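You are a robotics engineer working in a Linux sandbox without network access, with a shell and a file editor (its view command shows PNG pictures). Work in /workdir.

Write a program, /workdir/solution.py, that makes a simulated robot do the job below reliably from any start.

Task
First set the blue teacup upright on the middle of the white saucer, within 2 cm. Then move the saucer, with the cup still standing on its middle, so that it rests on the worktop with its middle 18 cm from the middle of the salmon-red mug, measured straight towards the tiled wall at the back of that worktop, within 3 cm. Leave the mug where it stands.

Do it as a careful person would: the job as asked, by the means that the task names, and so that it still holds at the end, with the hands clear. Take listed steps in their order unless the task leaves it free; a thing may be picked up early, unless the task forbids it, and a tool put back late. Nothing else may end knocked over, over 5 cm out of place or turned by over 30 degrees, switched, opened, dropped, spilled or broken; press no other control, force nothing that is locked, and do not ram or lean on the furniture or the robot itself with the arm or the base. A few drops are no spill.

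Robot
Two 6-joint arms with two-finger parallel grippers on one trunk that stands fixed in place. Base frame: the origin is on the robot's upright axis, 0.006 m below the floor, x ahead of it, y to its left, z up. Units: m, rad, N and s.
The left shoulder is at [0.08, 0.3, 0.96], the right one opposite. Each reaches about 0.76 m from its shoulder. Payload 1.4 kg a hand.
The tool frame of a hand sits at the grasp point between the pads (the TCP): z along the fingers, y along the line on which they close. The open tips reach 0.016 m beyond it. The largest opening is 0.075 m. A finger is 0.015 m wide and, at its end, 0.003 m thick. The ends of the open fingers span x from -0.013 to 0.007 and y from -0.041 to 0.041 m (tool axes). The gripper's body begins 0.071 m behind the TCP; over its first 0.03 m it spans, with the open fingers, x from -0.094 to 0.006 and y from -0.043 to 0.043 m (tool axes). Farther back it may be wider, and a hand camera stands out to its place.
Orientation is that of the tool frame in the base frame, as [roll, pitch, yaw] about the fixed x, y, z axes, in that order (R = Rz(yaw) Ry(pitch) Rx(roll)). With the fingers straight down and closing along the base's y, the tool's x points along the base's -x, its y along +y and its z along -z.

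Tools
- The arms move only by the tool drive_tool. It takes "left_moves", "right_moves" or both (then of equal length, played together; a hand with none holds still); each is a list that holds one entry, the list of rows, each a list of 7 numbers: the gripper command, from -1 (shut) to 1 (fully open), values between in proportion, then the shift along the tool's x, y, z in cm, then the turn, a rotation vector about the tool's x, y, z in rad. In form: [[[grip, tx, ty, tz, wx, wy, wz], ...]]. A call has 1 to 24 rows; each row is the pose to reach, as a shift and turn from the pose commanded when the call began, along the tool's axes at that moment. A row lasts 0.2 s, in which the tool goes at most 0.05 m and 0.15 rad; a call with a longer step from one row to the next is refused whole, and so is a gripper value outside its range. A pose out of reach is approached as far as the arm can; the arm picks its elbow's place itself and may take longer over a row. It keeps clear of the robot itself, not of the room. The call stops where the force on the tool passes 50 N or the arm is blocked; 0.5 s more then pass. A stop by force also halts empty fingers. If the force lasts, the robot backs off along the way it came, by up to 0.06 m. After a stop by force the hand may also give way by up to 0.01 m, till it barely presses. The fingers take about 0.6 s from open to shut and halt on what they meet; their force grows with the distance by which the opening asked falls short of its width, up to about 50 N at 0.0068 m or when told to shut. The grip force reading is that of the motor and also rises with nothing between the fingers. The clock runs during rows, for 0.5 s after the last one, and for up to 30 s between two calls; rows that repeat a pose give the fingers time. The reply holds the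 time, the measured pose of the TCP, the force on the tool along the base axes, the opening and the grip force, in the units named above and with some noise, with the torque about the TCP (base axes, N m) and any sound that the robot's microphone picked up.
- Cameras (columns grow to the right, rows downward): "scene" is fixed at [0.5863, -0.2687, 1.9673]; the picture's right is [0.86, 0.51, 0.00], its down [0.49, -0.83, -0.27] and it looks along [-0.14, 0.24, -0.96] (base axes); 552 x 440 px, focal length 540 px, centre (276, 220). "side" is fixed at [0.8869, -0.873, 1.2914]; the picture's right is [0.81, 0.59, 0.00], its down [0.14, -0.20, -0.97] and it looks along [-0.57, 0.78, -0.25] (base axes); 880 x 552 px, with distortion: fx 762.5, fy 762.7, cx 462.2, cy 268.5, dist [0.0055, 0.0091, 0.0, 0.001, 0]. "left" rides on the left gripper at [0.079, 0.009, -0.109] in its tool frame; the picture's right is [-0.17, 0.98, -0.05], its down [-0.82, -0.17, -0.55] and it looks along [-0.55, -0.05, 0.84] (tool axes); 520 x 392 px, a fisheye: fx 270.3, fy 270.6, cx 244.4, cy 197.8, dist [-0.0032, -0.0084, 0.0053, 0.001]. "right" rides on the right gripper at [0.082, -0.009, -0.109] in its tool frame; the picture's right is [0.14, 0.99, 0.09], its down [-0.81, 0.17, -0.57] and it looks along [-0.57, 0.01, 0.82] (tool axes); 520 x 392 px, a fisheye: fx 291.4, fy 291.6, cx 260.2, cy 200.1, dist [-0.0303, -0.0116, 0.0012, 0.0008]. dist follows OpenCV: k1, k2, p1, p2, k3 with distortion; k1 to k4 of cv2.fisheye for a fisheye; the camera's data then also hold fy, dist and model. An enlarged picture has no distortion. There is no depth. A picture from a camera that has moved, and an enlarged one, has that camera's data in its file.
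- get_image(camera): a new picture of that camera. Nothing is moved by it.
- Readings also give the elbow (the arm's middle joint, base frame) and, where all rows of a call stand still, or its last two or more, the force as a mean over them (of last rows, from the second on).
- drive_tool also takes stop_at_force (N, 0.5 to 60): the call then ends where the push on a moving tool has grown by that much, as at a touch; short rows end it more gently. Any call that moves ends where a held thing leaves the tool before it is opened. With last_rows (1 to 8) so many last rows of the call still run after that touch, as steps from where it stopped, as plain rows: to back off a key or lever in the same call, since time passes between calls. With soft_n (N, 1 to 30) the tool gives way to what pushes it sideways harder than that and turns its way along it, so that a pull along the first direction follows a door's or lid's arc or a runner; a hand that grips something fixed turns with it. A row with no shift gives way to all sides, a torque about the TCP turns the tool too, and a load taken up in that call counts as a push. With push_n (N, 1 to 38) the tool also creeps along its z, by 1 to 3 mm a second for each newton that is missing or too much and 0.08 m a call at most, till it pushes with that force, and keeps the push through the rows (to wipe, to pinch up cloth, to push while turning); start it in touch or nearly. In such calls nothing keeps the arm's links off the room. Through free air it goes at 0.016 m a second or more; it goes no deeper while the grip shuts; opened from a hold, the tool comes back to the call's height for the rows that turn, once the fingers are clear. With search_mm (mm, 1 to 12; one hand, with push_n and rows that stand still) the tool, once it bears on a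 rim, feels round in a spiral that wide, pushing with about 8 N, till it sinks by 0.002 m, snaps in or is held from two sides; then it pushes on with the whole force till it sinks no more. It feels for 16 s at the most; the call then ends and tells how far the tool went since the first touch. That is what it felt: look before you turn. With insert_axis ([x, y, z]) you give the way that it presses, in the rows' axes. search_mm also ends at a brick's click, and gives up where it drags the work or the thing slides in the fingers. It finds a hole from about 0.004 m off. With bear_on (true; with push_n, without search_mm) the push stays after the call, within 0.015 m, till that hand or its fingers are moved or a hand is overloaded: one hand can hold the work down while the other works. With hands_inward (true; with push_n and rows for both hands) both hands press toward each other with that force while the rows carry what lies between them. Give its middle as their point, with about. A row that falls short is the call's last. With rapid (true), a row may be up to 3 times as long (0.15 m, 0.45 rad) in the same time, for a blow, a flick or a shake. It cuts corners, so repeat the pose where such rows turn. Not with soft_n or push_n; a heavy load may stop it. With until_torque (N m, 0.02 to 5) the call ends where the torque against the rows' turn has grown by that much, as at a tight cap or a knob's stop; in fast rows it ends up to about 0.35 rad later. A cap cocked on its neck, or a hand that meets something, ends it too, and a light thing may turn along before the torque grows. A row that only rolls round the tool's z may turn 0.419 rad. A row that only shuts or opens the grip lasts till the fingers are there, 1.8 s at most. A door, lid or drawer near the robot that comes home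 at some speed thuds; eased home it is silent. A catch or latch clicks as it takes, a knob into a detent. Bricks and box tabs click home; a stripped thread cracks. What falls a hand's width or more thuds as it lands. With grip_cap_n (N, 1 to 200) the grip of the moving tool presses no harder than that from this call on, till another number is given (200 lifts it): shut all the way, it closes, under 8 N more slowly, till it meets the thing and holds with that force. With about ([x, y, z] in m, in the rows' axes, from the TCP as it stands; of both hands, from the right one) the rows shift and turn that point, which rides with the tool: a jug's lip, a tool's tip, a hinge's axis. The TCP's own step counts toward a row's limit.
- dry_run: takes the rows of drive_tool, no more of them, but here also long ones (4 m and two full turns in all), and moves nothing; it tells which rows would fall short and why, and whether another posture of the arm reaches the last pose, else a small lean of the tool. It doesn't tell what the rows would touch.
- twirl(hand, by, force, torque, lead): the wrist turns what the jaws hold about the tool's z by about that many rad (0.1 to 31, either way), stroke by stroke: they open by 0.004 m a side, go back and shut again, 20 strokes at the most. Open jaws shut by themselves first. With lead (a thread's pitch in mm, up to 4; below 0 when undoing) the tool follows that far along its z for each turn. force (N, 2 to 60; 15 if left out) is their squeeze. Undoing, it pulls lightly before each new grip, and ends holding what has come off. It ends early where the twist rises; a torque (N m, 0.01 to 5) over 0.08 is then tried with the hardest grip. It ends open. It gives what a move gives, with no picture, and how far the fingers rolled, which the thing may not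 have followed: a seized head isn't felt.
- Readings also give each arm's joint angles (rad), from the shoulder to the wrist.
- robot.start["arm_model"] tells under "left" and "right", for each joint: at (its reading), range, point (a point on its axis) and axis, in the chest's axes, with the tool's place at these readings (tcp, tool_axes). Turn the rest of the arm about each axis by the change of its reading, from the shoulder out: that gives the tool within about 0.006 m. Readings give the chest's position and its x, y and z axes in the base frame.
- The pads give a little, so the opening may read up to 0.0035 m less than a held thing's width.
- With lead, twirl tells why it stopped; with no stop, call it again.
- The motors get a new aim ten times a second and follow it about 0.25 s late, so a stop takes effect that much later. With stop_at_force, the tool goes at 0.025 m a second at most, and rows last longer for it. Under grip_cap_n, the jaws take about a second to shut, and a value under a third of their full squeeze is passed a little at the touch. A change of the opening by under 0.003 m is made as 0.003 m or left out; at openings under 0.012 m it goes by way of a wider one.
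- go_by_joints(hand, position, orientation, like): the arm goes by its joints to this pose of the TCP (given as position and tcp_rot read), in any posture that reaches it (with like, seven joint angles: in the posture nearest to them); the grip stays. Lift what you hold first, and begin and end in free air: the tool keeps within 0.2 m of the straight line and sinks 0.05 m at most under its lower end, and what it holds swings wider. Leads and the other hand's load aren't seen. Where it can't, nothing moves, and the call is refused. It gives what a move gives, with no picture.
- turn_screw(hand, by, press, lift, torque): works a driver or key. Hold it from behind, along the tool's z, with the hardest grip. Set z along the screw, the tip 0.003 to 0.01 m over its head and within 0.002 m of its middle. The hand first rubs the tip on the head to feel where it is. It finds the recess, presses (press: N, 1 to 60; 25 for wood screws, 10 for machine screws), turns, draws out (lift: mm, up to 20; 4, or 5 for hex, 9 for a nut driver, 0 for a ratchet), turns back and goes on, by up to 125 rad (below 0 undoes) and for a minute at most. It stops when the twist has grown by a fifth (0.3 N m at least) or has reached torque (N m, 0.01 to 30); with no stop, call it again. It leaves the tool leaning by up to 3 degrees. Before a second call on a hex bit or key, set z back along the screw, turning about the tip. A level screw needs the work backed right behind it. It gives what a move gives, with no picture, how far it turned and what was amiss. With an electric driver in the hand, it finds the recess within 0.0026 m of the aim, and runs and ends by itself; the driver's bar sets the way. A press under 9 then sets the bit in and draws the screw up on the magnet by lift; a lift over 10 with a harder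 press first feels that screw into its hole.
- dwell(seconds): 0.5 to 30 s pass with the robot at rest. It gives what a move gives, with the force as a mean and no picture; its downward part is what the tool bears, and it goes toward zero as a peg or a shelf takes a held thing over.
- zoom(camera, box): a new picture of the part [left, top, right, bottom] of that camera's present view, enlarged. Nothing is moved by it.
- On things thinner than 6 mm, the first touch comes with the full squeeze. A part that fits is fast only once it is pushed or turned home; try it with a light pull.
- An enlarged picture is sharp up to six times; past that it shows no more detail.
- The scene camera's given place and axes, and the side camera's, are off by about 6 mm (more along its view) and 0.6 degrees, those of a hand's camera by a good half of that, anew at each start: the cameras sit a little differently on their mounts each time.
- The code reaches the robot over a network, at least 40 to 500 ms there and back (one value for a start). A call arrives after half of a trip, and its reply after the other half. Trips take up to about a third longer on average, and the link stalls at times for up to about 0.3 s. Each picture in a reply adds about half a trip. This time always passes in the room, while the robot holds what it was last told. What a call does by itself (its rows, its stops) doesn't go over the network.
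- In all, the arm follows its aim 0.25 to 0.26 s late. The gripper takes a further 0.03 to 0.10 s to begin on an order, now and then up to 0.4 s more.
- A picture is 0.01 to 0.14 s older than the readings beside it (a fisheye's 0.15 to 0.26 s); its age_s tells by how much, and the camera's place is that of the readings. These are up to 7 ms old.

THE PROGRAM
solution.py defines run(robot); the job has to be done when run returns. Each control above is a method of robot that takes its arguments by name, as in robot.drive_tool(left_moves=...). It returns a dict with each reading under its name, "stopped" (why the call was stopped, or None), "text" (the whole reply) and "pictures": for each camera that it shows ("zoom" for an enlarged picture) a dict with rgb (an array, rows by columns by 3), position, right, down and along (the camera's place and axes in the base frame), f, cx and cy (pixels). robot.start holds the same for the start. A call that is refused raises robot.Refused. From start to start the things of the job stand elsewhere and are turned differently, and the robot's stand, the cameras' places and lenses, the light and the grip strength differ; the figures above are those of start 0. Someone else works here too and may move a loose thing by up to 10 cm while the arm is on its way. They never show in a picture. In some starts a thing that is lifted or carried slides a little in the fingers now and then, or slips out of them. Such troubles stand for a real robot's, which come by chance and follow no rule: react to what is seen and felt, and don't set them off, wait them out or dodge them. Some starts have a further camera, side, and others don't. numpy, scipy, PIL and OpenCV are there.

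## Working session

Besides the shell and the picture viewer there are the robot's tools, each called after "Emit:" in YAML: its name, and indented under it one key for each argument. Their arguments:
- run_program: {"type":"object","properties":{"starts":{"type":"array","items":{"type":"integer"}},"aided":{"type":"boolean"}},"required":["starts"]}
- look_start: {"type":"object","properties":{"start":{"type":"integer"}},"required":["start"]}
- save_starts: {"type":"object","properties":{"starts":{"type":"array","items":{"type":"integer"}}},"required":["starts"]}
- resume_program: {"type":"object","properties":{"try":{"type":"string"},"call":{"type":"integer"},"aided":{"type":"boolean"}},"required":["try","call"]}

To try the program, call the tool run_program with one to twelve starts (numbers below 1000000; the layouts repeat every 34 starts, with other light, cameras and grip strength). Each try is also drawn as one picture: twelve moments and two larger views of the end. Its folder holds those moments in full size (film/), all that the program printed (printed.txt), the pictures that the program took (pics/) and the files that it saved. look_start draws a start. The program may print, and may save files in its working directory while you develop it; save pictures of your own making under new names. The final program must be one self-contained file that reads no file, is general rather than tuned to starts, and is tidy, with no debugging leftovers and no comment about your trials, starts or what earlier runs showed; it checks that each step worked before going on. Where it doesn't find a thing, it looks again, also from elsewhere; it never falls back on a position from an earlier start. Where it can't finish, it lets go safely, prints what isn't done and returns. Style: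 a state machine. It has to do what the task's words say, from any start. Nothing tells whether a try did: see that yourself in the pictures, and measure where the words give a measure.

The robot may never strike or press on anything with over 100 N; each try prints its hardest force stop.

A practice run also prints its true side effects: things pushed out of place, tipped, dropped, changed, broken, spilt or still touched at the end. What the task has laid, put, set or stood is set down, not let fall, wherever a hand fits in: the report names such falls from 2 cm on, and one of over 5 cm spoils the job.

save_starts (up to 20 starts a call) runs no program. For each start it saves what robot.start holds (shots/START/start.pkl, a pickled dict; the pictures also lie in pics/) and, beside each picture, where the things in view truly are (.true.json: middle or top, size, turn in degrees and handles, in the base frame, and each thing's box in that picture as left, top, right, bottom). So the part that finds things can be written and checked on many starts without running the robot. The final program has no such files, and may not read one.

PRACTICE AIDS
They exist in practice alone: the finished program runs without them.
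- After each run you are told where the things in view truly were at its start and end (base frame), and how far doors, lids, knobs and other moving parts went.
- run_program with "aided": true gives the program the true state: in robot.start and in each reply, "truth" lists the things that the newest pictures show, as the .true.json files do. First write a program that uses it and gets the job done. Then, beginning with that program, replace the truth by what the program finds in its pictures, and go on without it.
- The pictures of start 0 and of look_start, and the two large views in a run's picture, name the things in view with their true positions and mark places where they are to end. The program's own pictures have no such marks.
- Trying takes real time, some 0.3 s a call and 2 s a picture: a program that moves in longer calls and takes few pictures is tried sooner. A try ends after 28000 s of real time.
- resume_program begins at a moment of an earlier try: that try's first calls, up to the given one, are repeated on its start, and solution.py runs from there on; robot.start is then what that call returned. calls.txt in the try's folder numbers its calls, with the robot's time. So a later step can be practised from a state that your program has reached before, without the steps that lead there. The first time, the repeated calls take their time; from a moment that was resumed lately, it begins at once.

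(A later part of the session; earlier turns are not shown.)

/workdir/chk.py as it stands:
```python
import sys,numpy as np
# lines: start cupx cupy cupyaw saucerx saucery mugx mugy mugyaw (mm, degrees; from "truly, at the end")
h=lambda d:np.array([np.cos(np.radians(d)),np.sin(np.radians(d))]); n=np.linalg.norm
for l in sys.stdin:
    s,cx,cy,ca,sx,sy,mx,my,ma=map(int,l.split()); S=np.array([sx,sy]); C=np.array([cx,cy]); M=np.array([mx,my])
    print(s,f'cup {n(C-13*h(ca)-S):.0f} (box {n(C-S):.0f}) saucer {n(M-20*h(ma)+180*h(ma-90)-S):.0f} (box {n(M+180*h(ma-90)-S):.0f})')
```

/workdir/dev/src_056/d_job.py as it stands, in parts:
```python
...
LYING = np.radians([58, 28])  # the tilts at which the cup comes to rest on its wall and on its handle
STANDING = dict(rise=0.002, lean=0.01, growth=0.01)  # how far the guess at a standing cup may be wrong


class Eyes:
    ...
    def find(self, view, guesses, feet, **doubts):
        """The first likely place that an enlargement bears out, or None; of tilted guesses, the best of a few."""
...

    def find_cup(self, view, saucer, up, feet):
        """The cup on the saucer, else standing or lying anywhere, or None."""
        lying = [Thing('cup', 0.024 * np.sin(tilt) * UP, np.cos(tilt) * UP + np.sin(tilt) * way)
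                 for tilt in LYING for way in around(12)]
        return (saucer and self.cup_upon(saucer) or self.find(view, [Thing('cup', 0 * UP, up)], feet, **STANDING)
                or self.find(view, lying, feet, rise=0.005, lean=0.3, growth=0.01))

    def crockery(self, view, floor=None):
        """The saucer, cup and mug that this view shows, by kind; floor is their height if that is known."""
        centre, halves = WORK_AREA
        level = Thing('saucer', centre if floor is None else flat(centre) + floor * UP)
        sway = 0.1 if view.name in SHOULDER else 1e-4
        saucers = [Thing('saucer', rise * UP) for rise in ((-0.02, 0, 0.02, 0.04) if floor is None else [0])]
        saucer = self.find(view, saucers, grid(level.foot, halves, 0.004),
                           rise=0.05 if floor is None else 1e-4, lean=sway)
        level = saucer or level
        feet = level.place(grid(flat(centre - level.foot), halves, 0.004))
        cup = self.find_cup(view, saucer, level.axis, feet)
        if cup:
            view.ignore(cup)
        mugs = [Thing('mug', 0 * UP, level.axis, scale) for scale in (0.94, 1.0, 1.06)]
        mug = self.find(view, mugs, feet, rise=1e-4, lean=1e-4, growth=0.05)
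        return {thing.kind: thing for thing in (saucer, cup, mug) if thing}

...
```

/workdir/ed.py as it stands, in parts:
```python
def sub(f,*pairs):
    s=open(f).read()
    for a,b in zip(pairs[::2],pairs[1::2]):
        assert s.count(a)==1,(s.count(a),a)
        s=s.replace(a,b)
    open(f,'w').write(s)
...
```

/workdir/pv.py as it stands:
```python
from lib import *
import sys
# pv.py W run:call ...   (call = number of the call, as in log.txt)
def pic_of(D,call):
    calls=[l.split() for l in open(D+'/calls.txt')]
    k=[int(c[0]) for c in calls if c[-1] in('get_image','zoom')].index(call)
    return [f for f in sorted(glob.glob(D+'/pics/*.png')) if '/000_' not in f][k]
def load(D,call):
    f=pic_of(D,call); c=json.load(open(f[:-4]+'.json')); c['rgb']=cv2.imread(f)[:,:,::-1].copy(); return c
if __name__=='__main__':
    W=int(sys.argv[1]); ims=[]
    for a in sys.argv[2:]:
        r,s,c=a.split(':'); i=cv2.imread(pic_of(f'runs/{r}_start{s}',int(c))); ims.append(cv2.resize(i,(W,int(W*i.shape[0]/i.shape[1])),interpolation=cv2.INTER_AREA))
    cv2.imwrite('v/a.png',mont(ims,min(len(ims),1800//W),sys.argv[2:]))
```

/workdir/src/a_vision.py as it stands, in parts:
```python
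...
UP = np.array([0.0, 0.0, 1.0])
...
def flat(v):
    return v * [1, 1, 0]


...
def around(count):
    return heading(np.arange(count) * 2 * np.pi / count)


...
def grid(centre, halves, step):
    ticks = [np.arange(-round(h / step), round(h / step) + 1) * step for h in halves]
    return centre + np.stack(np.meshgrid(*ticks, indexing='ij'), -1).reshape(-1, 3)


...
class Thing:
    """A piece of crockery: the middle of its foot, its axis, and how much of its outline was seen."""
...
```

Emit:
run_program:
  starts: [262,263,264,265,266,267,268,269,270,271,272,273]

```text
start 262: the program ran to its end; ended at 105 s after 59 calls; force stops 0; side effects: none; picture: runs/056_start262/film.png
truly, at the start (base frame, m): teacup middle [0.656, -0.071, 0.948], turned -104.0 degrees; saucer middle [0.51, -0.073, 0.927], turned -86.0 degrees; deep worktop top [0.876, -0.077, 0.917], turned -93.0 degrees; mug middle [0.496, 0.193, 0.964], turned 87.0 degrees; top drawer unit drawer middle [0.539, -0.39, 0.786], slid to 0.0 (shut 0.0, open 0.475); juice glass middle [0.624, -0.581, 0.959], turned -41.0 degrees; teaspoon middle [0.64, -0.469, 0.924], turned -48.0 degrees
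truly, at the end (base frame, m): teacup middle [0.679, 0.151, 0.955], turned -64.0 degrees; saucer middle [0.676, 0.158, 0.927], turned -17.0 degrees; deep worktop top [0.876, -0.077, 0.917], turned -93.0 degrees; mug middle [0.496, 0.193, 0.964], turned 87.0 degrees; top drawer unit drawer middle [0.539, -0.39, 0.786], slid to 0.0 (shut 0.0, open 0.475)
truly, parts that move: top drawer unit drawer slides from 0 (shut) to 475 (open) mm: 0 at the start, 0 to 0 on the way, 0 at the end; second drawer unit drawer slides from 0 (shut) to 475 (open) mm: 0 at the start, 0 to 0 on the way, 0 at the end; right crockery cupboard door turns from 0 (shut) to 108 (open) degrees: 0 at the start, 0 to 0 on the way, 0 at the end
Done: the cup stands on the saucer, and the saucer behind the mug.

start 263: the program ran to its end; ended at 166 s after 104 calls; force stops 0; side effects: none; picture: runs/056_start263/film.png
truly, at the start (base frame, m): teacup middle [0.666, -0.081, 0.945], turned -93.0 degrees; saucer middle [0.525, -0.107, 0.924], turned 6.0 degrees; deep worktop top [0.852, -0.051, 0.914], turned -87.0 degrees; coffee jar lid middle [0.455, 0.369, 1.022], turned -27.0 degrees; coffee jar middle [0.455, 0.369, 0.973], turned -27.0 degrees; mug middle [0.43, 0.175, 0.959], turned 93.0 degrees; top drawer unit drawer middle [0.555, -0.402, 0.783], slid to 0.0 (shut 0.0, open 0.475); teaspoon middle [0.65, -0.487, 0.921], turned -43.0 degrees
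truly, at the end (base frame, m): teacup middle [0.621, 0.163, 0.951], turned -27.0 degrees; saucer middle [0.611, 0.167, 0.924], turned 58.0 degrees; deep worktop top [0.852, -0.051, 0.914], turned -87.0 degrees; coffee jar lid middle [0.455, 0.369, 1.022], turned -27.0 degrees; coffee jar middle [0.455, 0.369, 0.973], turned -27.0 degrees; mug middle [0.43, 0.175, 0.959], turned 93.0 degrees; top drawer unit drawer middle [0.555, -0.402, 0.783], slid to 0.0 (shut 0.0, open 0.475)
truly, parts that move: top drawer unit drawer slides from 0 (shut) to 475 (open) mm: 0 at the start, 0 to 0 on the way, 0 at the end; second drawer unit drawer slides from 0 (shut) to 475 (open) mm: 0 at the start, 0 to 0 on the way, 0 at the end; right crockery cupboard door turns from 0 (shut) to 108 (open) degrees: 0 at the start, 0 to 0 on the way, 0 at the end
slide_saucer: the cup has shifted on the saucer
Done: the cup stands on the saucer, and the saucer behind the mug.

start 264: the program ran to its end; ended at 187 s after 84 calls; force stops 0; side effects: none; picture: runs/056_start264/film.png
truly, at the start (base frame, m): teacup middle [0.676, -0.037, 0.945], turned -98.0 degrees; saucer middle [0.529, 0.037, 0.924], turned -84.0 degrees; deep worktop top [0.851, 0.046, 0.914], turned -94.0 degrees; teaspoon middle [0.599, -0.349, 0.921], turned 23.0 degrees; trivet middle [0.595, -0.19, 0.923], turned -86.0 degrees; mug middle [0.523, 0.214, 0.961], turned 86.0 degrees; top drawer unit drawer middle [0.511, -0.263, 0.783], slid to 0.0 (shut 0.0, open 0.475); juice glass middle [0.641, -0.528, 0.955], turned -121.0 degrees; lid middle [0.598, 0.341, 1.008], turned -92.0 degrees; spice jar middle [0.598, 0.341, 0.964], turned -92.0 degrees; herb dish middle [0.789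, -0.458, 0.93], turned -114.0 degrees; lemon half middle [0.853, -0.29, 0.946], turned -94.0 degrees; second drawer unit drawer middle [0.511, -0.263, 0.639], slid to 0.0 (shut 0.0, open 0.475); wooden board middle [0.882, -0.232, 0.922], turned -94.0 degrees; lemon middle [0.855, -0.12, 0.958], turned -64.0 degrees; lemon half middle [0.924, -0.205, 0.946], turned -44.0 degrees
truly, at the end (base frame, m): teacup middle [0.71, 0.176, 0.951], turned -28.0 degrees; saucer middle [0.702, 0.184, 0.924], turned -16.0 degrees; deep worktop top [0.851, 0.046, 0.914], turned -94.0 degrees; mug middle [0.523, 0.214, 0.961], turned 86.0 degrees; lid middle [0.598, 0.341, 1.008], turned -92.0 degrees; spice jar middle [0.598, 0.341, 0.964], turned -92.0 degrees; top drawer unit drawer middle [0.511, -0.263, 0.783], slid to 0.0 (shut 0.0, open 0.475); trivet middle [0.595, -0.19, 0.923], turned -86.0 degrees; teaspoon middle [0.599, -0.349, 0.921], turned 23.0 degrees
truly, parts that move: top drawer unit drawer slides from 0 (shut) to 475 (open) mm: 0 at the start, 0 to 0 on the way, 0 at the end; second drawer unit drawer slides from 0 (shut) to 475 (open) mm: 0 at the start, 0 to 0 on the way, 0 at the end
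Done: the cup stands on the saucer, and the saucer behind the mug.

start 265: the program ran to its end; ended at 119 s after 61 calls; force stops 0; side effects: none; picture: runs/056_start265/film.png
truly, at the start (base frame, m): teacup middle [0.669, -0.04, 0.946], turned -102.0 degrees; saucer middle [0.483, -0.086, 0.925], turned 98.0 degrees; deep worktop top [0.836, -0.039, 0.915], turned -90.0 degrees; mug middle [0.441, 0.24, 0.961], turned 90.0 degrees; tumbler middle [0.497, 0.435, 0.961], turned -61.0 degrees; top drawer unit drawer middle [0.518, -0.372, 0.784], slid to 0.0 (shut 0.0, open 0.475); juice glass middle [0.642, -0.613, 0.956], turned -120.0 degrees; teaspoon middle [0.651, -0.465, 0.922], turned -14.0 degrees
truly, at the end (base frame, m): teacup middle [0.631, 0.209, 0.952], turned -20.0 degrees; saucer middle [0.616, 0.209, 0.925], turned 118.0 degrees; deep worktop top [0.836, -0.039, 0.915], turned -90.0 degrees; mug middle [0.441, 0.24, 0.961], turned 90.0 degrees; tumbler middle [0.497, 0.435, 0.961], turned -61.0 degrees; top drawer unit drawer middle [0.518, -0.372, 0.784], slid to 0.0 (shut 0.0, open 0.475); trivet middle [0.647, -0.273, 0.924], turned -142.0 degrees
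truly, parts that move: top drawer unit drawer slides from 0 (shut) to 475 (open) mm: 0 at the start, 0 to 0 on the way, 0 at the end; second drawer unit drawer slides from 0 (shut) to 475 (open) mm: 0 at the start, 0 to 0 on the way, 0 at the end
Done: the cup stands on the saucer, and the saucer behind the mug.

start 266: the program ran to its end; ended at 97 s after 60 calls; force stops 0; side effects: none; picture: runs/056_start266/film.png
truly, at the start (base frame, m): teacup middle [0.724, -0.143, 0.932], turned -82.0 degrees; saucer middle [0.564, -0.096, 0.911], turned -105.0 degrees; deep worktop top [0.857, -0.117, 0.901], turned -95.0 degrees; beer bottle middle [0.528, 0.252, 1.041], turned -144.0 degrees; lid middle [0.445, -0.339, 0.995], turned -152.0 degrees; spice jar middle [0.445, -0.339, 0.951], turned -152.0 degrees; beer bottle cap middle [0.528, 0.252, 1.176], turned -144.0 degrees; mug middle [0.482, 0.086, 0.945], turned 85.0 degrees; top drawer unit drawer middle [0.512, -0.422, 0.77], slid to 0.0 (shut 0.0, open 0.475); teaspoon middle [0.606, -0.508, 0.908], turned -33.0 degrees; trivet middle [0.621, -0.321, 0.91], turned -124.0 degrees
truly, at the end (base frame, m): teacup middle [0.671, 0.057, 0.938], turned -1.0 degrees; saucer middle [0.662, 0.058, 0.911], turned -45.0 degrees; deep worktop top [0.857, -0.117, 0.901], turned -95.0 degrees; lid middle [0.445, -0.339, 0.995], turned -152.0 degrees; spice jar middle [0.445, -0.339, 0.951], turned -152.0 degrees; beer bottle middle [0.528, 0.252, 1.041], turned -144.0 degrees; beer bottle cap middle [0.528, 0.252, 1.176], turned -144.0 degrees; mug middle [0.482, 0.086, 0.945], turned 85.0 degrees; top drawer unit drawer middle [0.512, -0.422, 0.77], slid to 0.0 (shut 0.0, open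 0.475); trivet middle [0.621, -0.321, 0.91], turned -124.0 degrees
truly, parts that move: top drawer unit drawer slides from 0 (shut) to 475 (open) mm: 0 at the start, 0 to 0 on the way, 0 at the end
Done: the cup stands on the saucer, and the saucer behind the mug.

start 267: the program ran to its end; ended at 108 s after 58 calls; force stops 0; side effects: none; picture: runs/056_start267/film.png
truly, at the start (base frame, m): teacup middle [0.74, 0.056, 0.948], turned -85.0 degrees; saucer middle [0.491, -0.045, 0.927], turned -8.0 degrees; deep worktop top [0.888, 0.061, 0.917], turned -96.0 degrees; beer bottle middle [0.502, 0.325, 1.057], turned -92.0 degrees; mug middle [0.487, 0.185, 0.961], turned 84.0 degrees; beer bottle cap middle [0.502, 0.325, 1.193], turned -92.0 degrees; olive oil bottle middle [0.507, -0.262, 1.061], turned 173.0 degrees; lid middle [0.507, -0.262, 1.199], turned 173.0 degrees; juice glass middle [0.614, -0.412, 0.958], turned -124.0 degrees; oven temperature dial middle [0.5, -0.697, 0.82], turned to 0.0 degrees (shut 0.0, open 270.0); top drawer unit drawer middle [0.536, -0.235, 0.786], slid to 0.0 (shut 0.0, open 0.475)
truly, at the end (base frame, m): teacup middle [0.668, 0.146, 0.954], turned -48.0 degrees; saucer middle [0.663, 0.154, 0.927], turned 42.0 degrees; deep worktop top [0.888, 0.061, 0.917], turned -96.0 degrees; beer bottle middle [0.502, 0.325, 1.057], turned -92.0 degrees; olive oil bottle middle [0.507, -0.262, 1.061], turned 173.0 degrees; mug middle [0.487, 0.185, 0.961], turned 84.0 degrees; beer bottle cap middle [0.502, 0.325, 1.193], turned -92.0 degrees; lid middle [0.507, -0.262, 1.199], turned 173.0 degrees; top drawer unit drawer middle [0.536, -0.235, 0.786], slid to 0.0 (shut 0.0, open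 0.475); juice glass middle [0.614, -0.412, 0.958], turned -124.0 degrees; teaspoon middle [0.639, -0.321, 0.924], turned -46.0 degrees
truly, parts that move: oven temperature dial turns from 0 (shut) to 270 (open) degrees: 0 at the start, 0 to 0 on the way, 0 at the end; top drawer unit drawer slides from 0 (shut) to 475 (open) mm: 0 at the start, 0 to 0 on the way, 0 at the end; second drawer unit drawer slides from 0 (shut) to 475 (open) mm: 0 at the start, 0 to 0 on the way, 0 at the end
Done: the cup stands on the saucer, and the saucer behind the mug.

start 268: the program ran to its end; ended at 124 s after 63 calls; force stops 0; side effects: none; picture: runs/056_start268/film.png
truly, at the start (base frame, m): teacup middle [0.732, -0.069, 0.94], turned -95.0 degrees; saucer middle [0.579, -0.055, 0.919], turned -61.0 degrees; deep worktop top [0.87, -0.011, 0.909], turned -85.0 degrees; squash bottle middle [0.466, 0.371, 1.023], turned -69.0 degrees; squash bottle cap middle [0.466, 0.371, 1.132], turned -69.0 degrees; top drawer unit drawer middle [0.582, -0.37, 0.778], slid to 0.0 (shut 0.0, open 0.475); mug middle [0.454, 0.219, 0.957], turned 95.0 degrees; trivet middle [0.645, -0.29, 0.918], turned -69.0 degrees; second drawer unit drawer middle [0.582, -0.37, 0.634], slid to 0.0 (shut 0.0, open 0.475); teaspoon middle [0.662, -0.483, 0.916], turned 49.0 degrees
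truly, at the end (base frame, m): teacup middle [0.639, 0.2, 0.946], turned -51.0 degrees; saucer middle [0.633, 0.214, 0.919], turned -33.0 degrees; deep worktop top [0.87, -0.011, 0.909], turned -85.0 degrees; squash bottle middle [0.466, 0.371, 1.023], turned -69.0 degrees; mug middle [0.454, 0.219, 0.957], turned 95.0 degrees; squash bottle cap middle [0.466, 0.371, 1.132], turned -69.0 degrees; trivet middle [0.645, -0.29, 0.918], turned -69.0 degrees; top drawer unit drawer middle [0.582, -0.37, 0.778], slid to 0.0 (shut 0.0, open 0.475)
truly, parts that move: top drawer unit drawer slides from 0 (shut) to 475 (open) mm: 0 at the start, 0 to 0 on the way, 0 at the end; second drawer unit drawer slides from 0 (shut) to 475 (open) mm: 0 at the start, 0 to 0 on the way, 0 at the end
Done: the cup stands on the saucer, and the saucer behind the mug.

start 269: the program ran to its end; ended at 127 s after 74 calls; force stops 0; side effects: none; picture: runs/056_start269/film.png
truly, at the start (base frame, m): teacup middle [0.663, -0.143, 0.933], turned -99.0 degrees; saucer middle [0.511, -0.13, 0.912], turned 13.0 degrees; deep worktop top [0.859, -0.142, 0.902], turned -93.0 degrees; olive oil bottle middle [0.433, -0.342, 1.046], turned -126.0 degrees; mug middle [0.498, 0.182, 0.953], turned 87.0 degrees; lid middle [0.433, -0.342, 1.183], turned -126.0 degrees; top drawer unit drawer middle [0.525, -0.458, 0.771], slid to 0.0 (shut 0.0, open 0.475); teaspoon middle [0.618, -0.51, 0.909], turned 12.0 degrees; trivet middle [0.649, -0.349, 0.911], turned -139.0 degrees
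truly, at the end (base frame, m): teacup middle [0.693, 0.139, 0.939], turned 8.0 degrees; saucer middle [0.681, 0.139, 0.912], turned 72.0 degrees; deep worktop top [0.859, -0.142, 0.902], turned -93.0 degrees; olive oil bottle middle [0.433, -0.342, 1.046], turned -126.0 degrees; lid middle [0.433, -0.342, 1.183], turned -126.0 degrees; mug middle [0.498, 0.182, 0.953], turned 87.0 degrees; top drawer unit drawer middle [0.525, -0.458, 0.771], slid to 0.0 (shut 0.0, open 0.475); trivet middle [0.649, -0.349, 0.911], turned -139.0 degrees
truly, parts that move: top drawer unit drawer slides from 0 (shut) to 475 (open) mm: 0 at the start, 0 to 0 on the way, 0 at the end; second drawer unit drawer slides from 0 (shut) to 475 (open) mm: 0 at the start, 0 to 0 on the way, 0 at the end; right crockery cupboard door turns from 0 (shut) to 108 (open) degrees: 0 at the start, 0 to 0 on the way, 0 at the end
pinch_cup: the cup is not where it was
Done: the cup stands on the saucer, and the saucer behind the mug.

start 270: the program ran to its end; ended at 133 s after 72 calls; force stops 0; side effects: none; picture: runs/056_start270/film.png
truly, at the start (base frame, m): teacup middle [0.73, -0.011, 0.934], turned -92.0 degrees; saucer middle [0.516, -0.157, 0.913], turned 164.0 degrees; deep worktop top [0.898, -0.051, 0.904], turned -92.0 degrees; squash bottle middle [0.484, -0.425, 1.017], turned -105.0 degrees; beer bottle middle [0.581, 0.268, 1.043], turned 82.0 degrees; top drawer unit drawer middle [0.567, -0.37, 0.772], slid to 0.0 (shut 0.0, open 0.475); mug middle [0.483, 0.052, 0.953], turned 88.0 degrees; squash bottle cap middle [0.484, -0.425, 1.127], turned -105.0 degrees; trivet middle [0.659, -0.305, 0.912], turned -140.0 degrees; second drawer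 unit drawer middle [0.567, -0.37, 0.629], slid to 0.0 (shut 0.0, open 0.475); beer bottle cap middle [0.581, 0.268, 1.179], turned 82.0 degrees; left crockery cupboard door middle [0.401, 0.433, 0.504], turned to 0.0 degrees (shut 0.0, open 108.0); side plate middle [0.528, 0.297, 0.536], turned -101.0 degrees; right crockery cupboard door middle [0.388, 0.105, 0.504], turned to 0.0 degrees (shut 0.0, open 108.0)
truly, at the end (base frame, m): teacup middle [0.672, 0.026, 0.941], turned -48.0 degrees; saucer middle [0.662, 0.031, 0.913], turned -127.0 degrees; deep worktop top [0.898, -0.051, 0.904], turned -92.0 degrees; squash bottle middle [0.484, -0.425, 1.017], turned -105.0 degrees; squash bottle cap middle [0.484, -0.425, 1.127], turned -105.0 degrees; beer bottle middle [0.581, 0.268, 1.043], turned 82.0 degrees; mug middle [0.483, 0.052, 0.953], turned 88.0 degrees; beer bottle cap middle [0.581, 0.268, 1.179], turned 82.0 degrees; top drawer unit drawer middle [0.567, -0.37, 0.772], slid to 0.0 (shut 0.0, open 0.475); trivet middle [0.659, -0.305, 0.912], turned -140.0 degrees
truly, parts that move: top drawer unit drawer slides from 0 (shut) to 475 (open) mm: 0 at the start, 0 to 0 on the way, 0 at the end; second drawer unit drawer slides from 0 (shut) to 475 (open) mm: 0 at the start, 0 to 0 on the way, 0 at the end; left crockery cupboard door turns from 0 (shut) to 108 (open) degrees: 0 at the start, 0 to 0 on the way, 0 at the end; right crockery cupboard door turns from 0 (shut) to 108 (open) degrees: 0 at the start, 0 to 0 on the way, 0 at the end
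pinch_cup: the cup has been moved
Done: the cup stands on the saucer, and the saucer behind the mug.

start 271: the program ran to its end; ended at 92 s after 58 calls; force stops 0; side effects: none; picture: runs/056_start271/film.png
truly, at the start (base frame, m): teacup middle [0.744, -0.037, 0.948], turned -76.0 degrees; saucer middle [0.585, -0.03, 0.927], turned -71.0 degrees; deep worktop top [0.862, 0.052, 0.917], turned -88.0 degrees; mug middle [0.484, 0.134, 0.964], turned 92.0 degrees; teaspoon middle [0.612, -0.397, 0.924], turned 2.0 degrees; top drawer unit drawer middle [0.554, -0.289, 0.786], slid to 0.0 (shut 0.0, open 0.475)
truly, at the end (base frame, m): teacup middle [0.685, 0.119, 0.955], turned -4.0 degrees; saucer middle [0.669, 0.118, 0.927], turned -22.0 degrees; deep worktop top [0.862, 0.052, 0.917], turned -88.0 degrees; mug middle [0.484, 0.134, 0.964], turned 92.0 degrees; top drawer unit drawer middle [0.554, -0.289, 0.786], slid to 0.0 (shut 0.0, open 0.475); teaspoon middle [0.612, -0.397, 0.924], turned 2.0 degrees
truly, parts that move: top drawer unit drawer slides from 0 (shut) to 475 (open) mm: 0 at the start, 0 to 0 on the way, 0 at the end; second drawer unit drawer slides from 0 (shut) to 475 (open) mm: 0 at the start, 0 to 0 on the way, 0 at the end
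Done: the cup stands on the saucer, and the saucer behind the mug.

start 272: the program ran to its end; ended at 922 s after 779 calls; force stops 0; side effects: none; picture: runs/056_start272/film.png
truly, at the start (base frame, m): teacup middle [0.66, -0.175, 0.946], turned -86.0 degrees; saucer middle [0.477, -0.122, 0.925], turned -28.0 degrees; deep worktop top [0.881, -0.154, 0.916], turned -97.0 degrees; lid middle [0.403, -0.345, 1.01], turned -160.0 degrees; spice jar middle [0.403, -0.345, 0.965], turned -160.0 degrees; squash bottle middle [0.545, 0.195, 1.029], turned -151.0 degrees; squash bottle cap middle [0.545, 0.195, 1.139], turned -151.0 degrees; mug middle [0.473, 0.029, 0.961], turned 83.0 degrees; teaspoon middle [0.571, -0.545, 0.923], turned 34.0 degrees; top drawer unit drawer middle [0.526, -0.446, 0.784], slid to 0.0 (shut 0.0, open 0.475); trivet middle [0.61, -0.384, 0.924], turned -37.0 degrees
truly, at the end (base frame, m): teacup middle [0.555, -0.142, 0.948], turned -64.0 degrees; saucer middle [0.482, -0.124, 0.938], turned -29.0 degrees; deep worktop top [0.881, -0.154, 0.916], turned -97.0 degrees; lid middle [0.403, -0.345, 1.01], turned -160.0 degrees; spice jar middle [0.403, -0.345, 0.965], turned -160.0 degrees; squash bottle middle [0.545, 0.195, 1.029], turned -151.0 degrees; squash bottle cap middle [0.545, 0.195, 1.139], turned -151.0 degrees; mug middle [0.473, 0.029, 0.961], turned 83.0 degrees; trivet middle [0.61, -0.384, 0.924], turned -37.0 degrees; top drawer unit drawer middle [0.526, -0.446, 0.784], slid to 0.0 (shut 0.0, open 0.475); teaspoon middle [0.571, -0.545, 0.923], turned 34.0 degrees
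truly, parts that move: top drawer unit drawer slides from 0 (shut) to 475 (open) mm: 0 at the start, 0 to 0 on the way, 0 at the end
carry_cup: stopped in row 9 (right hand): the held thing left the tool; the commanded pose is now the measured one
survey: no camera shows the saucer
survey: no camera shows the saucer
survey: no camera shows the saucer
survey: no camera shows the saucer
survey: no camera shows the saucer
survey: no camera shows the saucer
survey: no camera shows the saucer
survey: no camera shows the saucer
survey: no camera shows the saucer
survey: no camera shows the saucer
survey: no camera shows the saucer
survey: no camera shows the saucer
survey: no camera shows the saucer
survey: no camera shows the saucer
survey: no camera shows the saucer
survey: no camera shows the saucer
survey: no camera shows the saucer
Not done: the cup does not stand on the middle of the saucer.

start 273: the program ran to its end; ended at 111 s after 61 calls; force stops 0; side effects: none; picture: runs/056_start273/film.png
truly, at the start (base frame, m): teacup middle [0.646, -0.166, 0.942], turned -106.0 degrees; saucer middle [0.517, -0.26, 0.921], turned 96.0 degrees; deep worktop top [0.893, -0.079, 0.911], turned -91.0 degrees; olive oil bottle middle [0.524, 0.182, 1.055], turned 81.0 degrees; mug middle [0.478, -0.009, 0.96], turned 89.0 degrees; top drawer unit drawer middle [0.571, -0.408, 0.78], slid to 0.0 (shut 0.0, open 0.475); spice jar middle [0.585, -0.471, 0.961], turned -161.0 degrees; lid middle [0.585, -0.471, 1.006], turned -161.0 degrees; left crockery cupboard door middle [0.382, 0.391, 0.512], turned to 0.0 degrees (shut 0.0, open 108.0); lid middle [0.524, 0.182, 1.193], turned 81.0 degrees; second drawer unit drawer middle [0.571,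 -0.408, 0.636], slid to 0.0 (shut 0.0, open 0.475); trivet middle [0.689, -0.373, 0.92], turned -95.0 degrees; right crockery cupboard door middle [0.378, 0.062, 0.512], turned to 0.0 degrees (shut 0.0, open 108.0)
truly, at the end (base frame, m): teacup middle [0.668, -0.038, 0.948], turned -28.0 degrees; saucer middle [0.658, -0.033, 0.921], turned 134.0 degrees; deep worktop top [0.893, -0.079, 0.911], turned -91.0 degrees; olive oil bottle middle [0.524, 0.182, 1.055], turned 81.0 degrees; lid middle [0.524, 0.182, 1.193], turned 81.0 degrees; mug middle [0.478, -0.009, 0.96], turned 89.0 degrees; lid middle [0.585, -0.471, 1.006], turned -161.0 degrees; spice jar middle [0.585, -0.471, 0.961], turned -161.0 degrees; top drawer unit drawer middle [0.571, -0.408, 0.78], slid to 0.0 (shut 0.0, open 0.475)
truly, parts that move: top drawer unit drawer slides from 0 (shut) to 475 (open) mm: 0 at the start, 0 to 0 on the way, 0 at the end; left crockery cupboard door turns from 0 (shut) to 108 (open) degrees: 0 at the start, 0 to 0 on the way, 0 at the end; second drawer unit drawer slides from 0 (shut) to 475 (open) mm: 0 at the start, 0 to 0 on the way, 0 at the end; right crockery cupboard door turns from 0 (shut) to 108 (open) degrees: 0 at the start, 0 to 0 on the way, 0 at the end
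Done: the cup stands on the saucer, and the saucer behind the mug.
```

```bash
cd /workdir && printf '262 679 151 -64 676 158 496 193 87\n263 621 163 -27 611 167 430 175 93\n264 710 176 -28 702 184 523 214 86\n265 631 209 -20 616 209 441 240 90\n266 671 57 -1 662 58 482 86 85\n267 668 146 -48 663 154 487 185 84\n268 639 200 -51 633 214 454 219 95\n269 693 139 8 681 139 498 182 87\n270 672 26 -48 662 31 483 52 88\n271 685 119 -4 669 118 484 134 92\n273 668 -38 -28 658 -33 478 -9 89\n' | python chk.py; head -42 runs/056_start272/calls.txt | tr '\n' ';'; python pv.py 440 $(head -42 runs/056_start272/calls.txt | awk '$4=="zoom"||$4=="get_image"{print "056:272:"$1}' | head -16)
```

```text
262 cup 5 (box 8) saucer 6 (box 26)
263 cup 2 (box 11) saucer 3 (box 17)
264 cup 4 (box 11) saucer 3 (box 17)
265 cup 5 (box 15) saucer 12 (box 31)
266 cup 4 (box 9) saucer 8 (box 12)
267 cup 4 (box 9) saucer 8 (box 13)
268 cup 4 (box 15) saucer 2 (box 21)
269 cup 2 (box 12) saucer 14 (box 34)
270 cup 5 (box 11) saucer 5 (box 15)
271 cup 4 (box 16) saucer 5 (box 23)
273 cup 2 (box 11) saucer 1 (box 21)
1 1.3 s go_by_joints;2 2.8 s go_by_joints;3 3.1 s get_image;4 4.5 s zoom;5 5.2 s zoom;6 6.0 s zoom;7 13.1 s drive_tool;8 14.6 s drive_tool;9 14.9 s get_image;10 17.3 s drive_tool;11 17.6 s get_image;12 19.3 s drive_tool;13 21.3 s drive_tool;14 24.8 s drive_tool;15 25.8 s drive_tool;16 27.3 s drive_tool;17 29.3 s drive_tool;18 31.0 s drive_tool;19 32.6 s drive_tool;20 32.9 s get_image;21 36.2 s drive_tool;22 38.4 s drive_tool;23 40.4 s drive_tool;24 43.6 s drive_tool;25 45.1 s go_by_joints;26 45.4 s get_image;27 46.1 s zoom;28 46.5 s zoom;29 47.0 s zoom;30 47.6 s zoom;31 48.3 s zoom;32 48.8 s get_image;33 50.0 s zoom;34 50.5 s zoom;35 51.0 s zoom;36 51.6 s zoom;37 52.1 s zoom;38 52.6 s zoom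;39 56.9 s zoom;40 57.4 s zoom;41 57.9 s zoom;42 58.8 s zoom;
```

View /workdir/v/a.png

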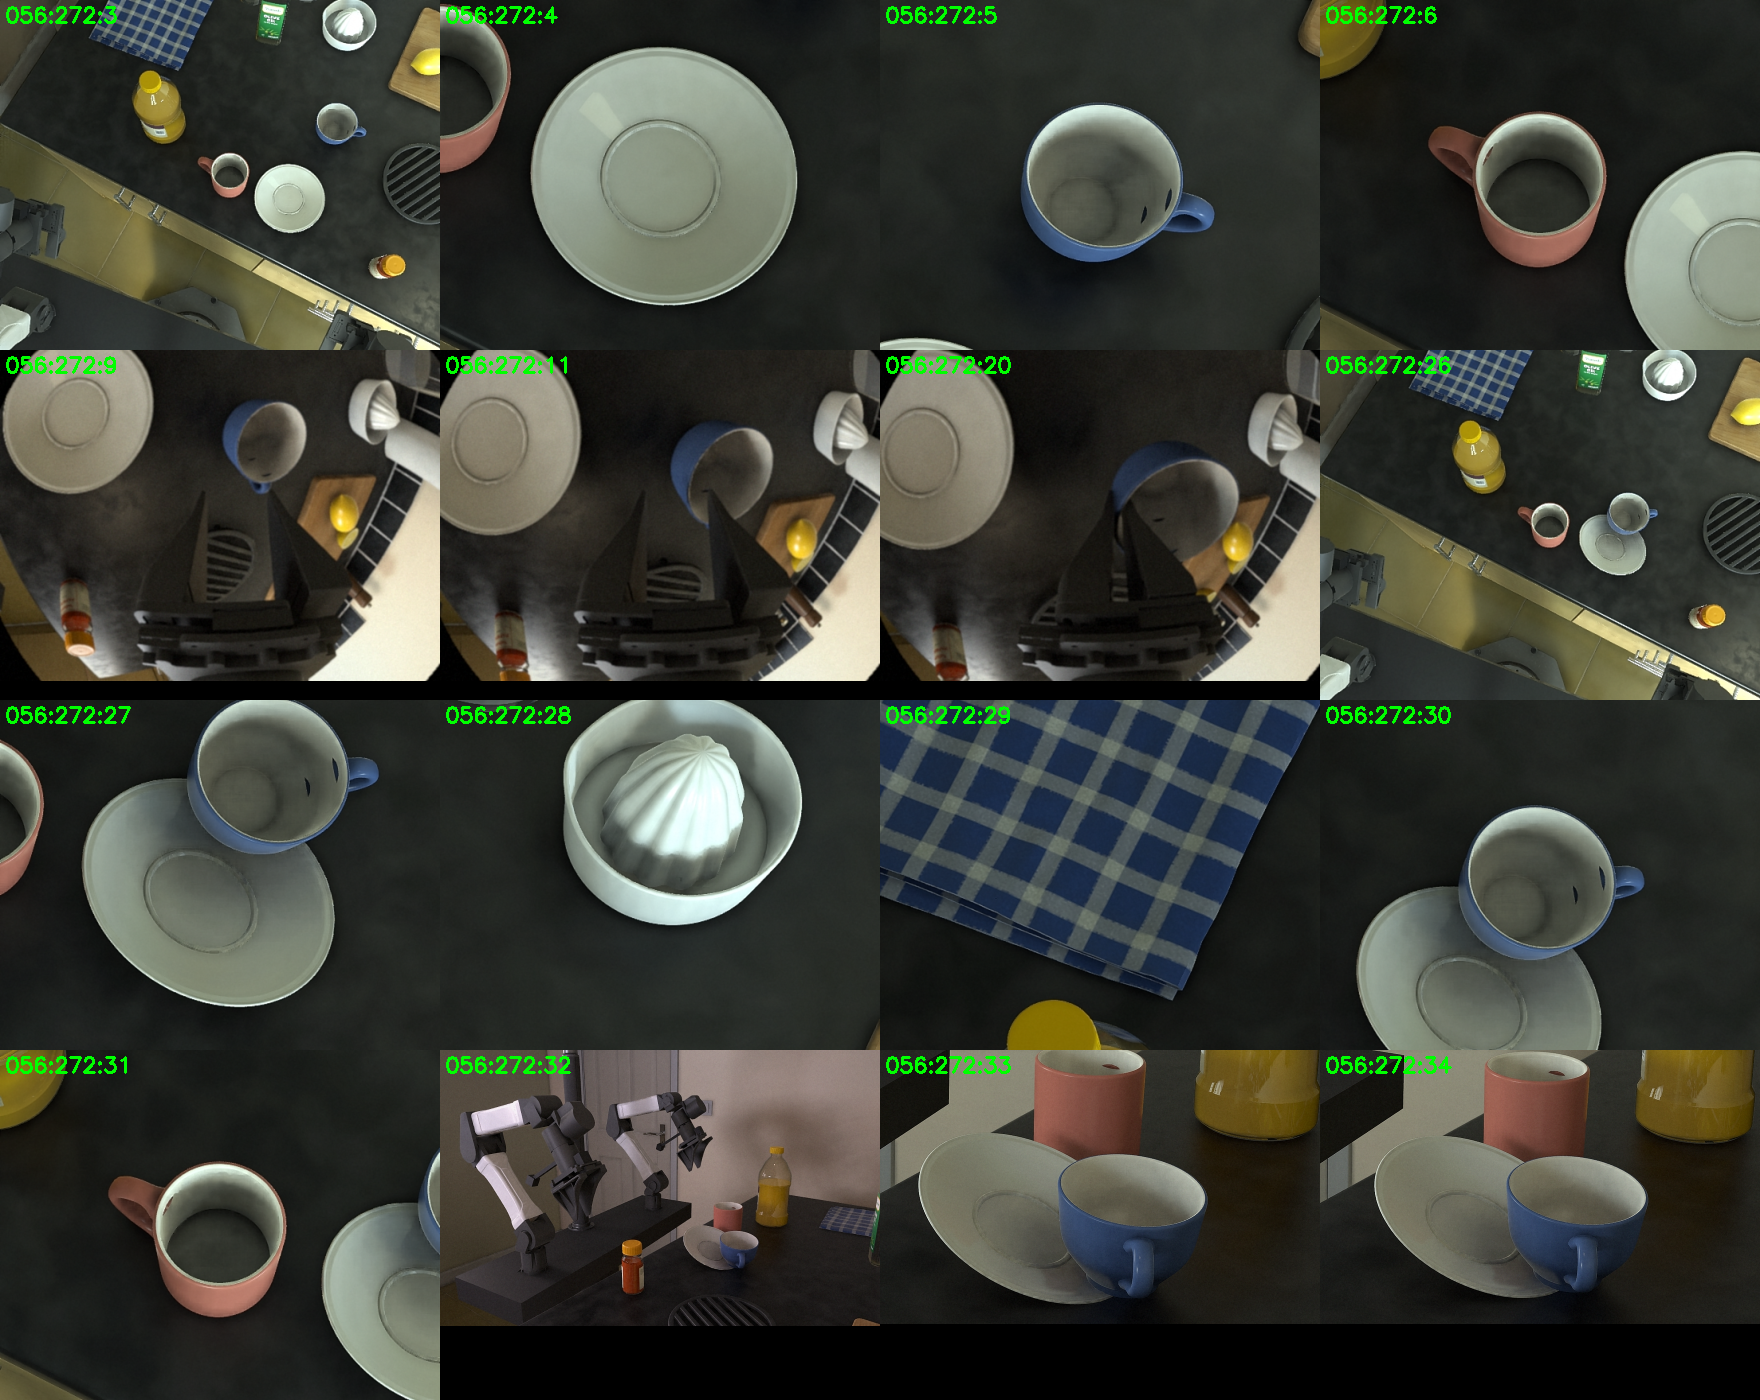

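View /workdir/runs/056_start272/film.png

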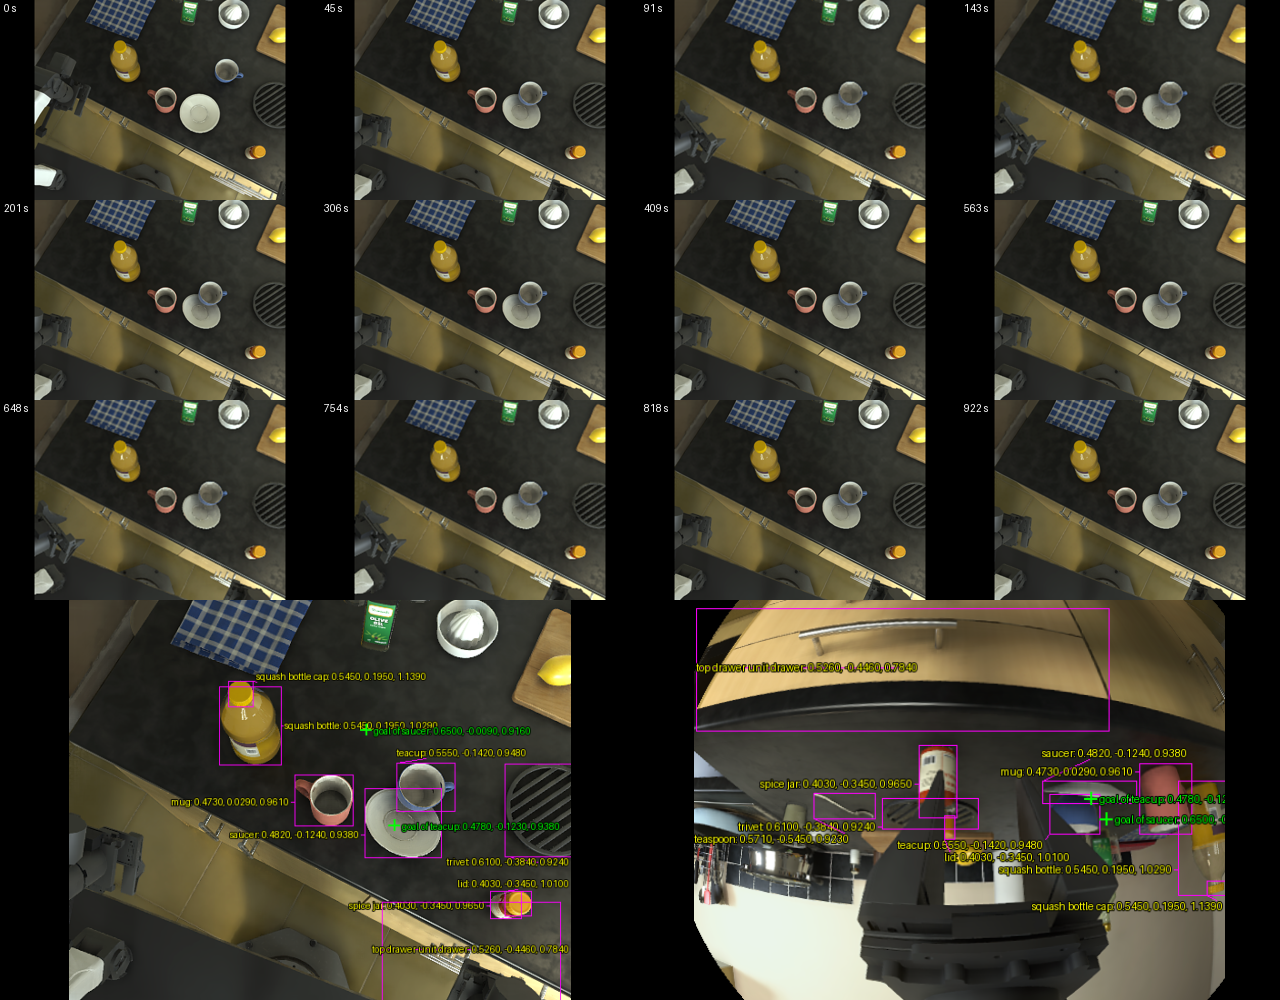

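```bash
cd /workdir && diff -rq src dev/src_056; python - <<'EOF'
from ed import *
sub(D,
"""STANDING = dict(rise=0.002, lean=0.01, growth=0.01)  # how far the guess at a standing cup may be wrong

""",
"""TIPPED = np.radians([21])  # the tilt of a saucer with the cup on its rim
STANDING = dict(rise=0.002, lean=0.01, growth=0.01)  # how far the guess at a standing cup may be wrong


def tilted(kind, tilts, pivot):
    \"\"\"Guesses at a thing that has tipped to any side over an edge at this distance from its axis.\"\"\"
    return [Thing(kind, pivot * np.sin(tilt) * UP, np.cos(tilt) * UP + np.sin(tilt) * way)
            for tilt in tilts for way in around(12)]

""",
"""    def find_cup(self, view, saucer, up, feet):
""",
"""    def tipped_saucer(self, view, feet):
        \"\"\"A saucer that the cup holds tipped, as it will rest once the cup is lifted, or None.\"\"\"
        saucer = self.find(view, tilted('saucer', TIPPED, 0.035), feet, rise=0.005, lean=0.3)
        return saucer and replace(saucer, foot=flat(saucer.foot) + feet[0] * UP, axis=UP)

    def find_cup(self, view, saucer, up, feet):
""",
"""        lying = [Thing('cup', 0.024 * np.sin(tilt) * UP, np.cos(tilt) * UP + np.sin(tilt) * way)
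                 for tilt in LYING for way in around(12)]
""","",
"self.find(view, lying, feet,","self.find(view, tilted('cup', LYING, 0.024), feet,",
"""        saucer = self.find(view, saucers, grid(level.foot, halves, 0.004),
                           rise=0.05 if floor is None else 1e-4, lean=sway)
""",
"""        feet = grid(level.foot, halves, 0.004)
        saucer = self.find(view, saucers, feet, rise=0.05 if floor is None else 1e-4, lean=sway)
        if not saucer and floor is not None:
            saucer = self.tipped_saucer(view, feet)
""")
EOF
./mk.sh; cat dev/h_fault.py; sed -n 52,100p src/a_vision.py; sed -n '/^def outline/,/^def edges_near/p' src/a_vision.py
```

```text
1298 solution.py
_n = {'crock': 0, 'place': 0}
_crock = Eyes.crockery
def _c(s, view, floor=None):
    r = _crock(s, view, floor)
    log('   crockery', view.name, {k: mm(t.foot).tolist() for k, t in r.items()})
    if view.name == 'scene':
        _n['crock'] += 1
        if _n['crock'] == 1: r.pop('cup', None)
        if _n['crock'] == 2: r.pop('saucer', None)
        if _n['crock'] == 3: r.pop('mug', None)
    return r
Eyes.crockery = _c
_wrap(Eyes, 'borrow', lambda r, s, things, seen: log('   borrowed', {k: mm(t.foot).tolist() for k, t in things.items()}))
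_pc = Job.place_cup
def place_cup(s):
    _n['place'] += 1
    if _n['place'] <= 4: raise Setback('injected')
    return _pc(s)
Job.place_cup = place_cup
_lf = Job.look_from
def _l(s, camera):
    if camera == 'side' and abs(s.robot.start['pictures']['scene']['position'][0] - 0.5863) > 1e-4: return {}
    return _lf(s, camera)
Job.look_from = _l


# ---------------------------------------------------------------- seeing the crockery

RIM = {'saucer': (0.0745, 0.0185), 'cup': (0.0415, 0.062), 'mug': (0.038, 0.095)}  # radius, height
WALL = {'cup': np.array([[0.0235, 0.007], [0.0305, 0.0145], [0.0365, 0.0235],
                         [0.0403, 0.034], [0.0418, 0.045], [0.0428, 0.060]]),
        'mug': np.array([[0.039, 0.01], [0.039, 0.09]])}
HANDLE = {'cup': (0.05, 0.065, 0.05), 'mug': (0.06, 0.074, 0.06)}  # from radius, to radius, height
RIM_LAYER = {'saucer': 'light', 'cup': 'not blue', 'mug': 'not red'}
GLAZE = {'cup': 'blue', 'mug': 'red'}
WELL_HEIGHT, CUP_FOOT = 0.006, 0.022


@dataclass
class Thing:
    """A piece of crockery: the middle of its foot, its axis, and how much of its outline was seen."""
    kind: str
    foot: np.ndarray
    axis: np.ndarray = field(default_factory=UP.copy)
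    scale: float = 1.0
    match: float = 0.0
    handle: np.ndarray = None

    @property
    def lean(self):
        return turn_between(UP, self.axis)

    @property
    def tilt(self):
        return np.arccos(min(1.0, self.axis[2]))

    @property
    def mouth(self):
        return self.foot + self.scale * RIM[self.kind][1] * self.axis

    def place(self, points):
        return self.foot + self.scale * points @ self.lean.T


def cup_on(saucer):
    return Thing('cup', saucer.foot + WELL_HEIGHT * saucer.axis, saucer.axis)


def cup_skin():
    wall = np.r_[[[CUP_FOOT, 0]], WALL['cup']]
    return (around(24)[:, None] * wall[:, :1] + UP * wall[:, 1:]).reshape(-1, 3)


def outline(thing, eye):
    """The edges seen from eye, in the thing's own axes: (points, tangents, outward normals, layer)."""
    radius, height = RIM[thing.kind]
    out = around(72)
    edges = [(out * radius + UP * height, np.cross(UP, out), out, RIM_LAYER[thing.kind])]
    if thing.kind in WALL:
        wall, eye = WALL[thing.kind], (eye - thing.foot) @ thing.lean
        z = np.linspace(wall[0, 1] + 0.002, wall[-1, 1] - 0.002, 16)
        r = np.interp(z, wall[:, 1], wall[:, 0])
        slope = np.gradient(r, z)
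        cosine = (r + (eye[2] - z) * slope) / (length(flat(eye)) + 1e-9)
        seen = np.abs(cosine) < 0.95
        half = np.arccos(cosine[seen])
        z, r, slope = (np.tile(v[seen], 2)[:, None] for v in (z, r, slope))
        out = heading(bearing(eye) + np.r_[half, -half])
        points, normal = out * r + UP * z, unit(out - UP * slope)
        edges.append((points, unit(np.cross(normal, points - eye)), normal, GLAZE[thing.kind]))
    return edges


def contrast(view, thing, feet, gap, parts=2):
    """How well the thing's outline would stand out at each of these places, up to 1."""
    steps = []
    for points, _, out, layer in outline(thing, view.eye)[:parts]:
        inner, outer = (view.project(feet[:, None] + thing.place(points + s * out)[::2] - thing.foot)
                        for s in (-gap, gap))
        step = np.clip(view.sample(layer, inner) - view.sample(layer, outer), -0.2, 0.4) / 0.4
        steps.append(step * view.shows(inner))
    return np.concatenate(steps, 1).mean(1)


def fit(view, guess, shift=0.05, rise=0.05, lean=0.1, growth=1e-5):
    """Pull a guess onto the edges near it; shift, rise, lean and growth say how far it may be wrong."""
    def posed(v):
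        axis = guess.lean @ turn([v[3], v[4], 0])[:, 2]
        return replace(guess, foot=guess.foot + v[:3], axis=axis, scale=guess.scale + v[5])

    def miss(v):
        return ((view.project(posed(v).place(points)) - edge) * normal).sum(1)

    v = np.zeros(6)
    prior = 1 / np.square([shift, shift, rise, lean, lean, growth])
    density = view.pixels_per_metre(guess.foot)
    blur = max(0.6, 0.0005 * density)
    for share in (1, 0.7, 0.5, 0.35):
        points, edge, normal, good = edges_near(view, posed(v), max(2.0, 0.006 * share * density) + 1)
        for width in (4, 3, 2, 1.5, 1, 1):
            error = miss(v)
            slopes = np.stack([(miss(v + d) - error) / 1e-5 for d in np.eye(6) * 1e-5], 1)
            weight = good / (1 + (error / (blur * width * (0.6 + share))) ** 2) ** 2 / (2 * blur) ** 2
            v = v - np.linalg.solve(slopes.T @ (slopes * weight[:, None]) + np.diag(prior),
                                    slopes.T @ (weight * error) + prior * v)
    return replace(posed(v), match=float((good & (np.abs(miss(v)) < 1.5 * blur)).mean()))


def edges_near(view, thing, reach):
```

Emit:
run_program:
  starts: [272]
  aided: true

```text
start 272: the program ran to its end; ended at 138 s after 77 calls; force stops 0; side effects: none; picture: runs/057_start272/film.png
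truly, at the start (base frame, m): teacup middle [0.66, -0.175, 0.946], turned -86.0 degrees; saucer middle [0.477, -0.122, 0.925], turned -28.0 degrees; deep worktop top [0.881, -0.154, 0.916], turned -97.0 degrees; lid middle [0.403, -0.345, 1.01], turned -160.0 degrees; spice jar middle [0.403, -0.345, 0.965], turned -160.0 degrees; squash bottle middle [0.545, 0.195, 1.029], turned -151.0 degrees; squash bottle cap middle [0.545, 0.195, 1.139], turned -151.0 degrees; mug middle [0.473, 0.029, 0.961], turned 83.0 degrees; teaspoon middle [0.571, -0.545, 0.923], turned 34.0 degrees; top drawer unit drawer middle [0.526, -0.446, 0.784], slid to 0.0 (shut 0.0, open 0.475); trivet middle [0.61, -0.384, 0.924], turned -37.0 degrees
truly, at the end (base frame, m): teacup middle [0.659, -0.01, 0.953], turned -1.0 degrees; saucer middle [0.651, -0.007, 0.925], turned 11.0 degrees; deep worktop top [0.881, -0.154, 0.916], turned -97.0 degrees; lid middle [0.403, -0.345, 1.01], turned -160.0 degrees; spice jar middle [0.403, -0.345, 0.965], turned -160.0 degrees; squash bottle middle [0.545, 0.195, 1.029], turned -151.0 degrees; squash bottle cap middle [0.545, 0.195, 1.139], turned -151.0 degrees; mug middle [0.473, 0.029, 0.961], turned 83.0 degrees; trivet middle [0.61, -0.384, 0.924], turned -37.0 degrees; top drawer unit drawer middle [0.526, -0.446, 0.784], slid to 0.0 (shut 0.0, open 0.475); teaspoon middle [0.571, -0.545, 0.923], turned 34.0 degrees
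truly, parts that move: top drawer unit drawer slides from 0 (shut) to 475 (open) mm: 0 at the start, 0 to 0 on the way, 0 at the end; second drawer unit drawer slides from 0 (shut) to 475 (open) mm: 0 at the start, 0 to 0 on the way, 0 at the end
```

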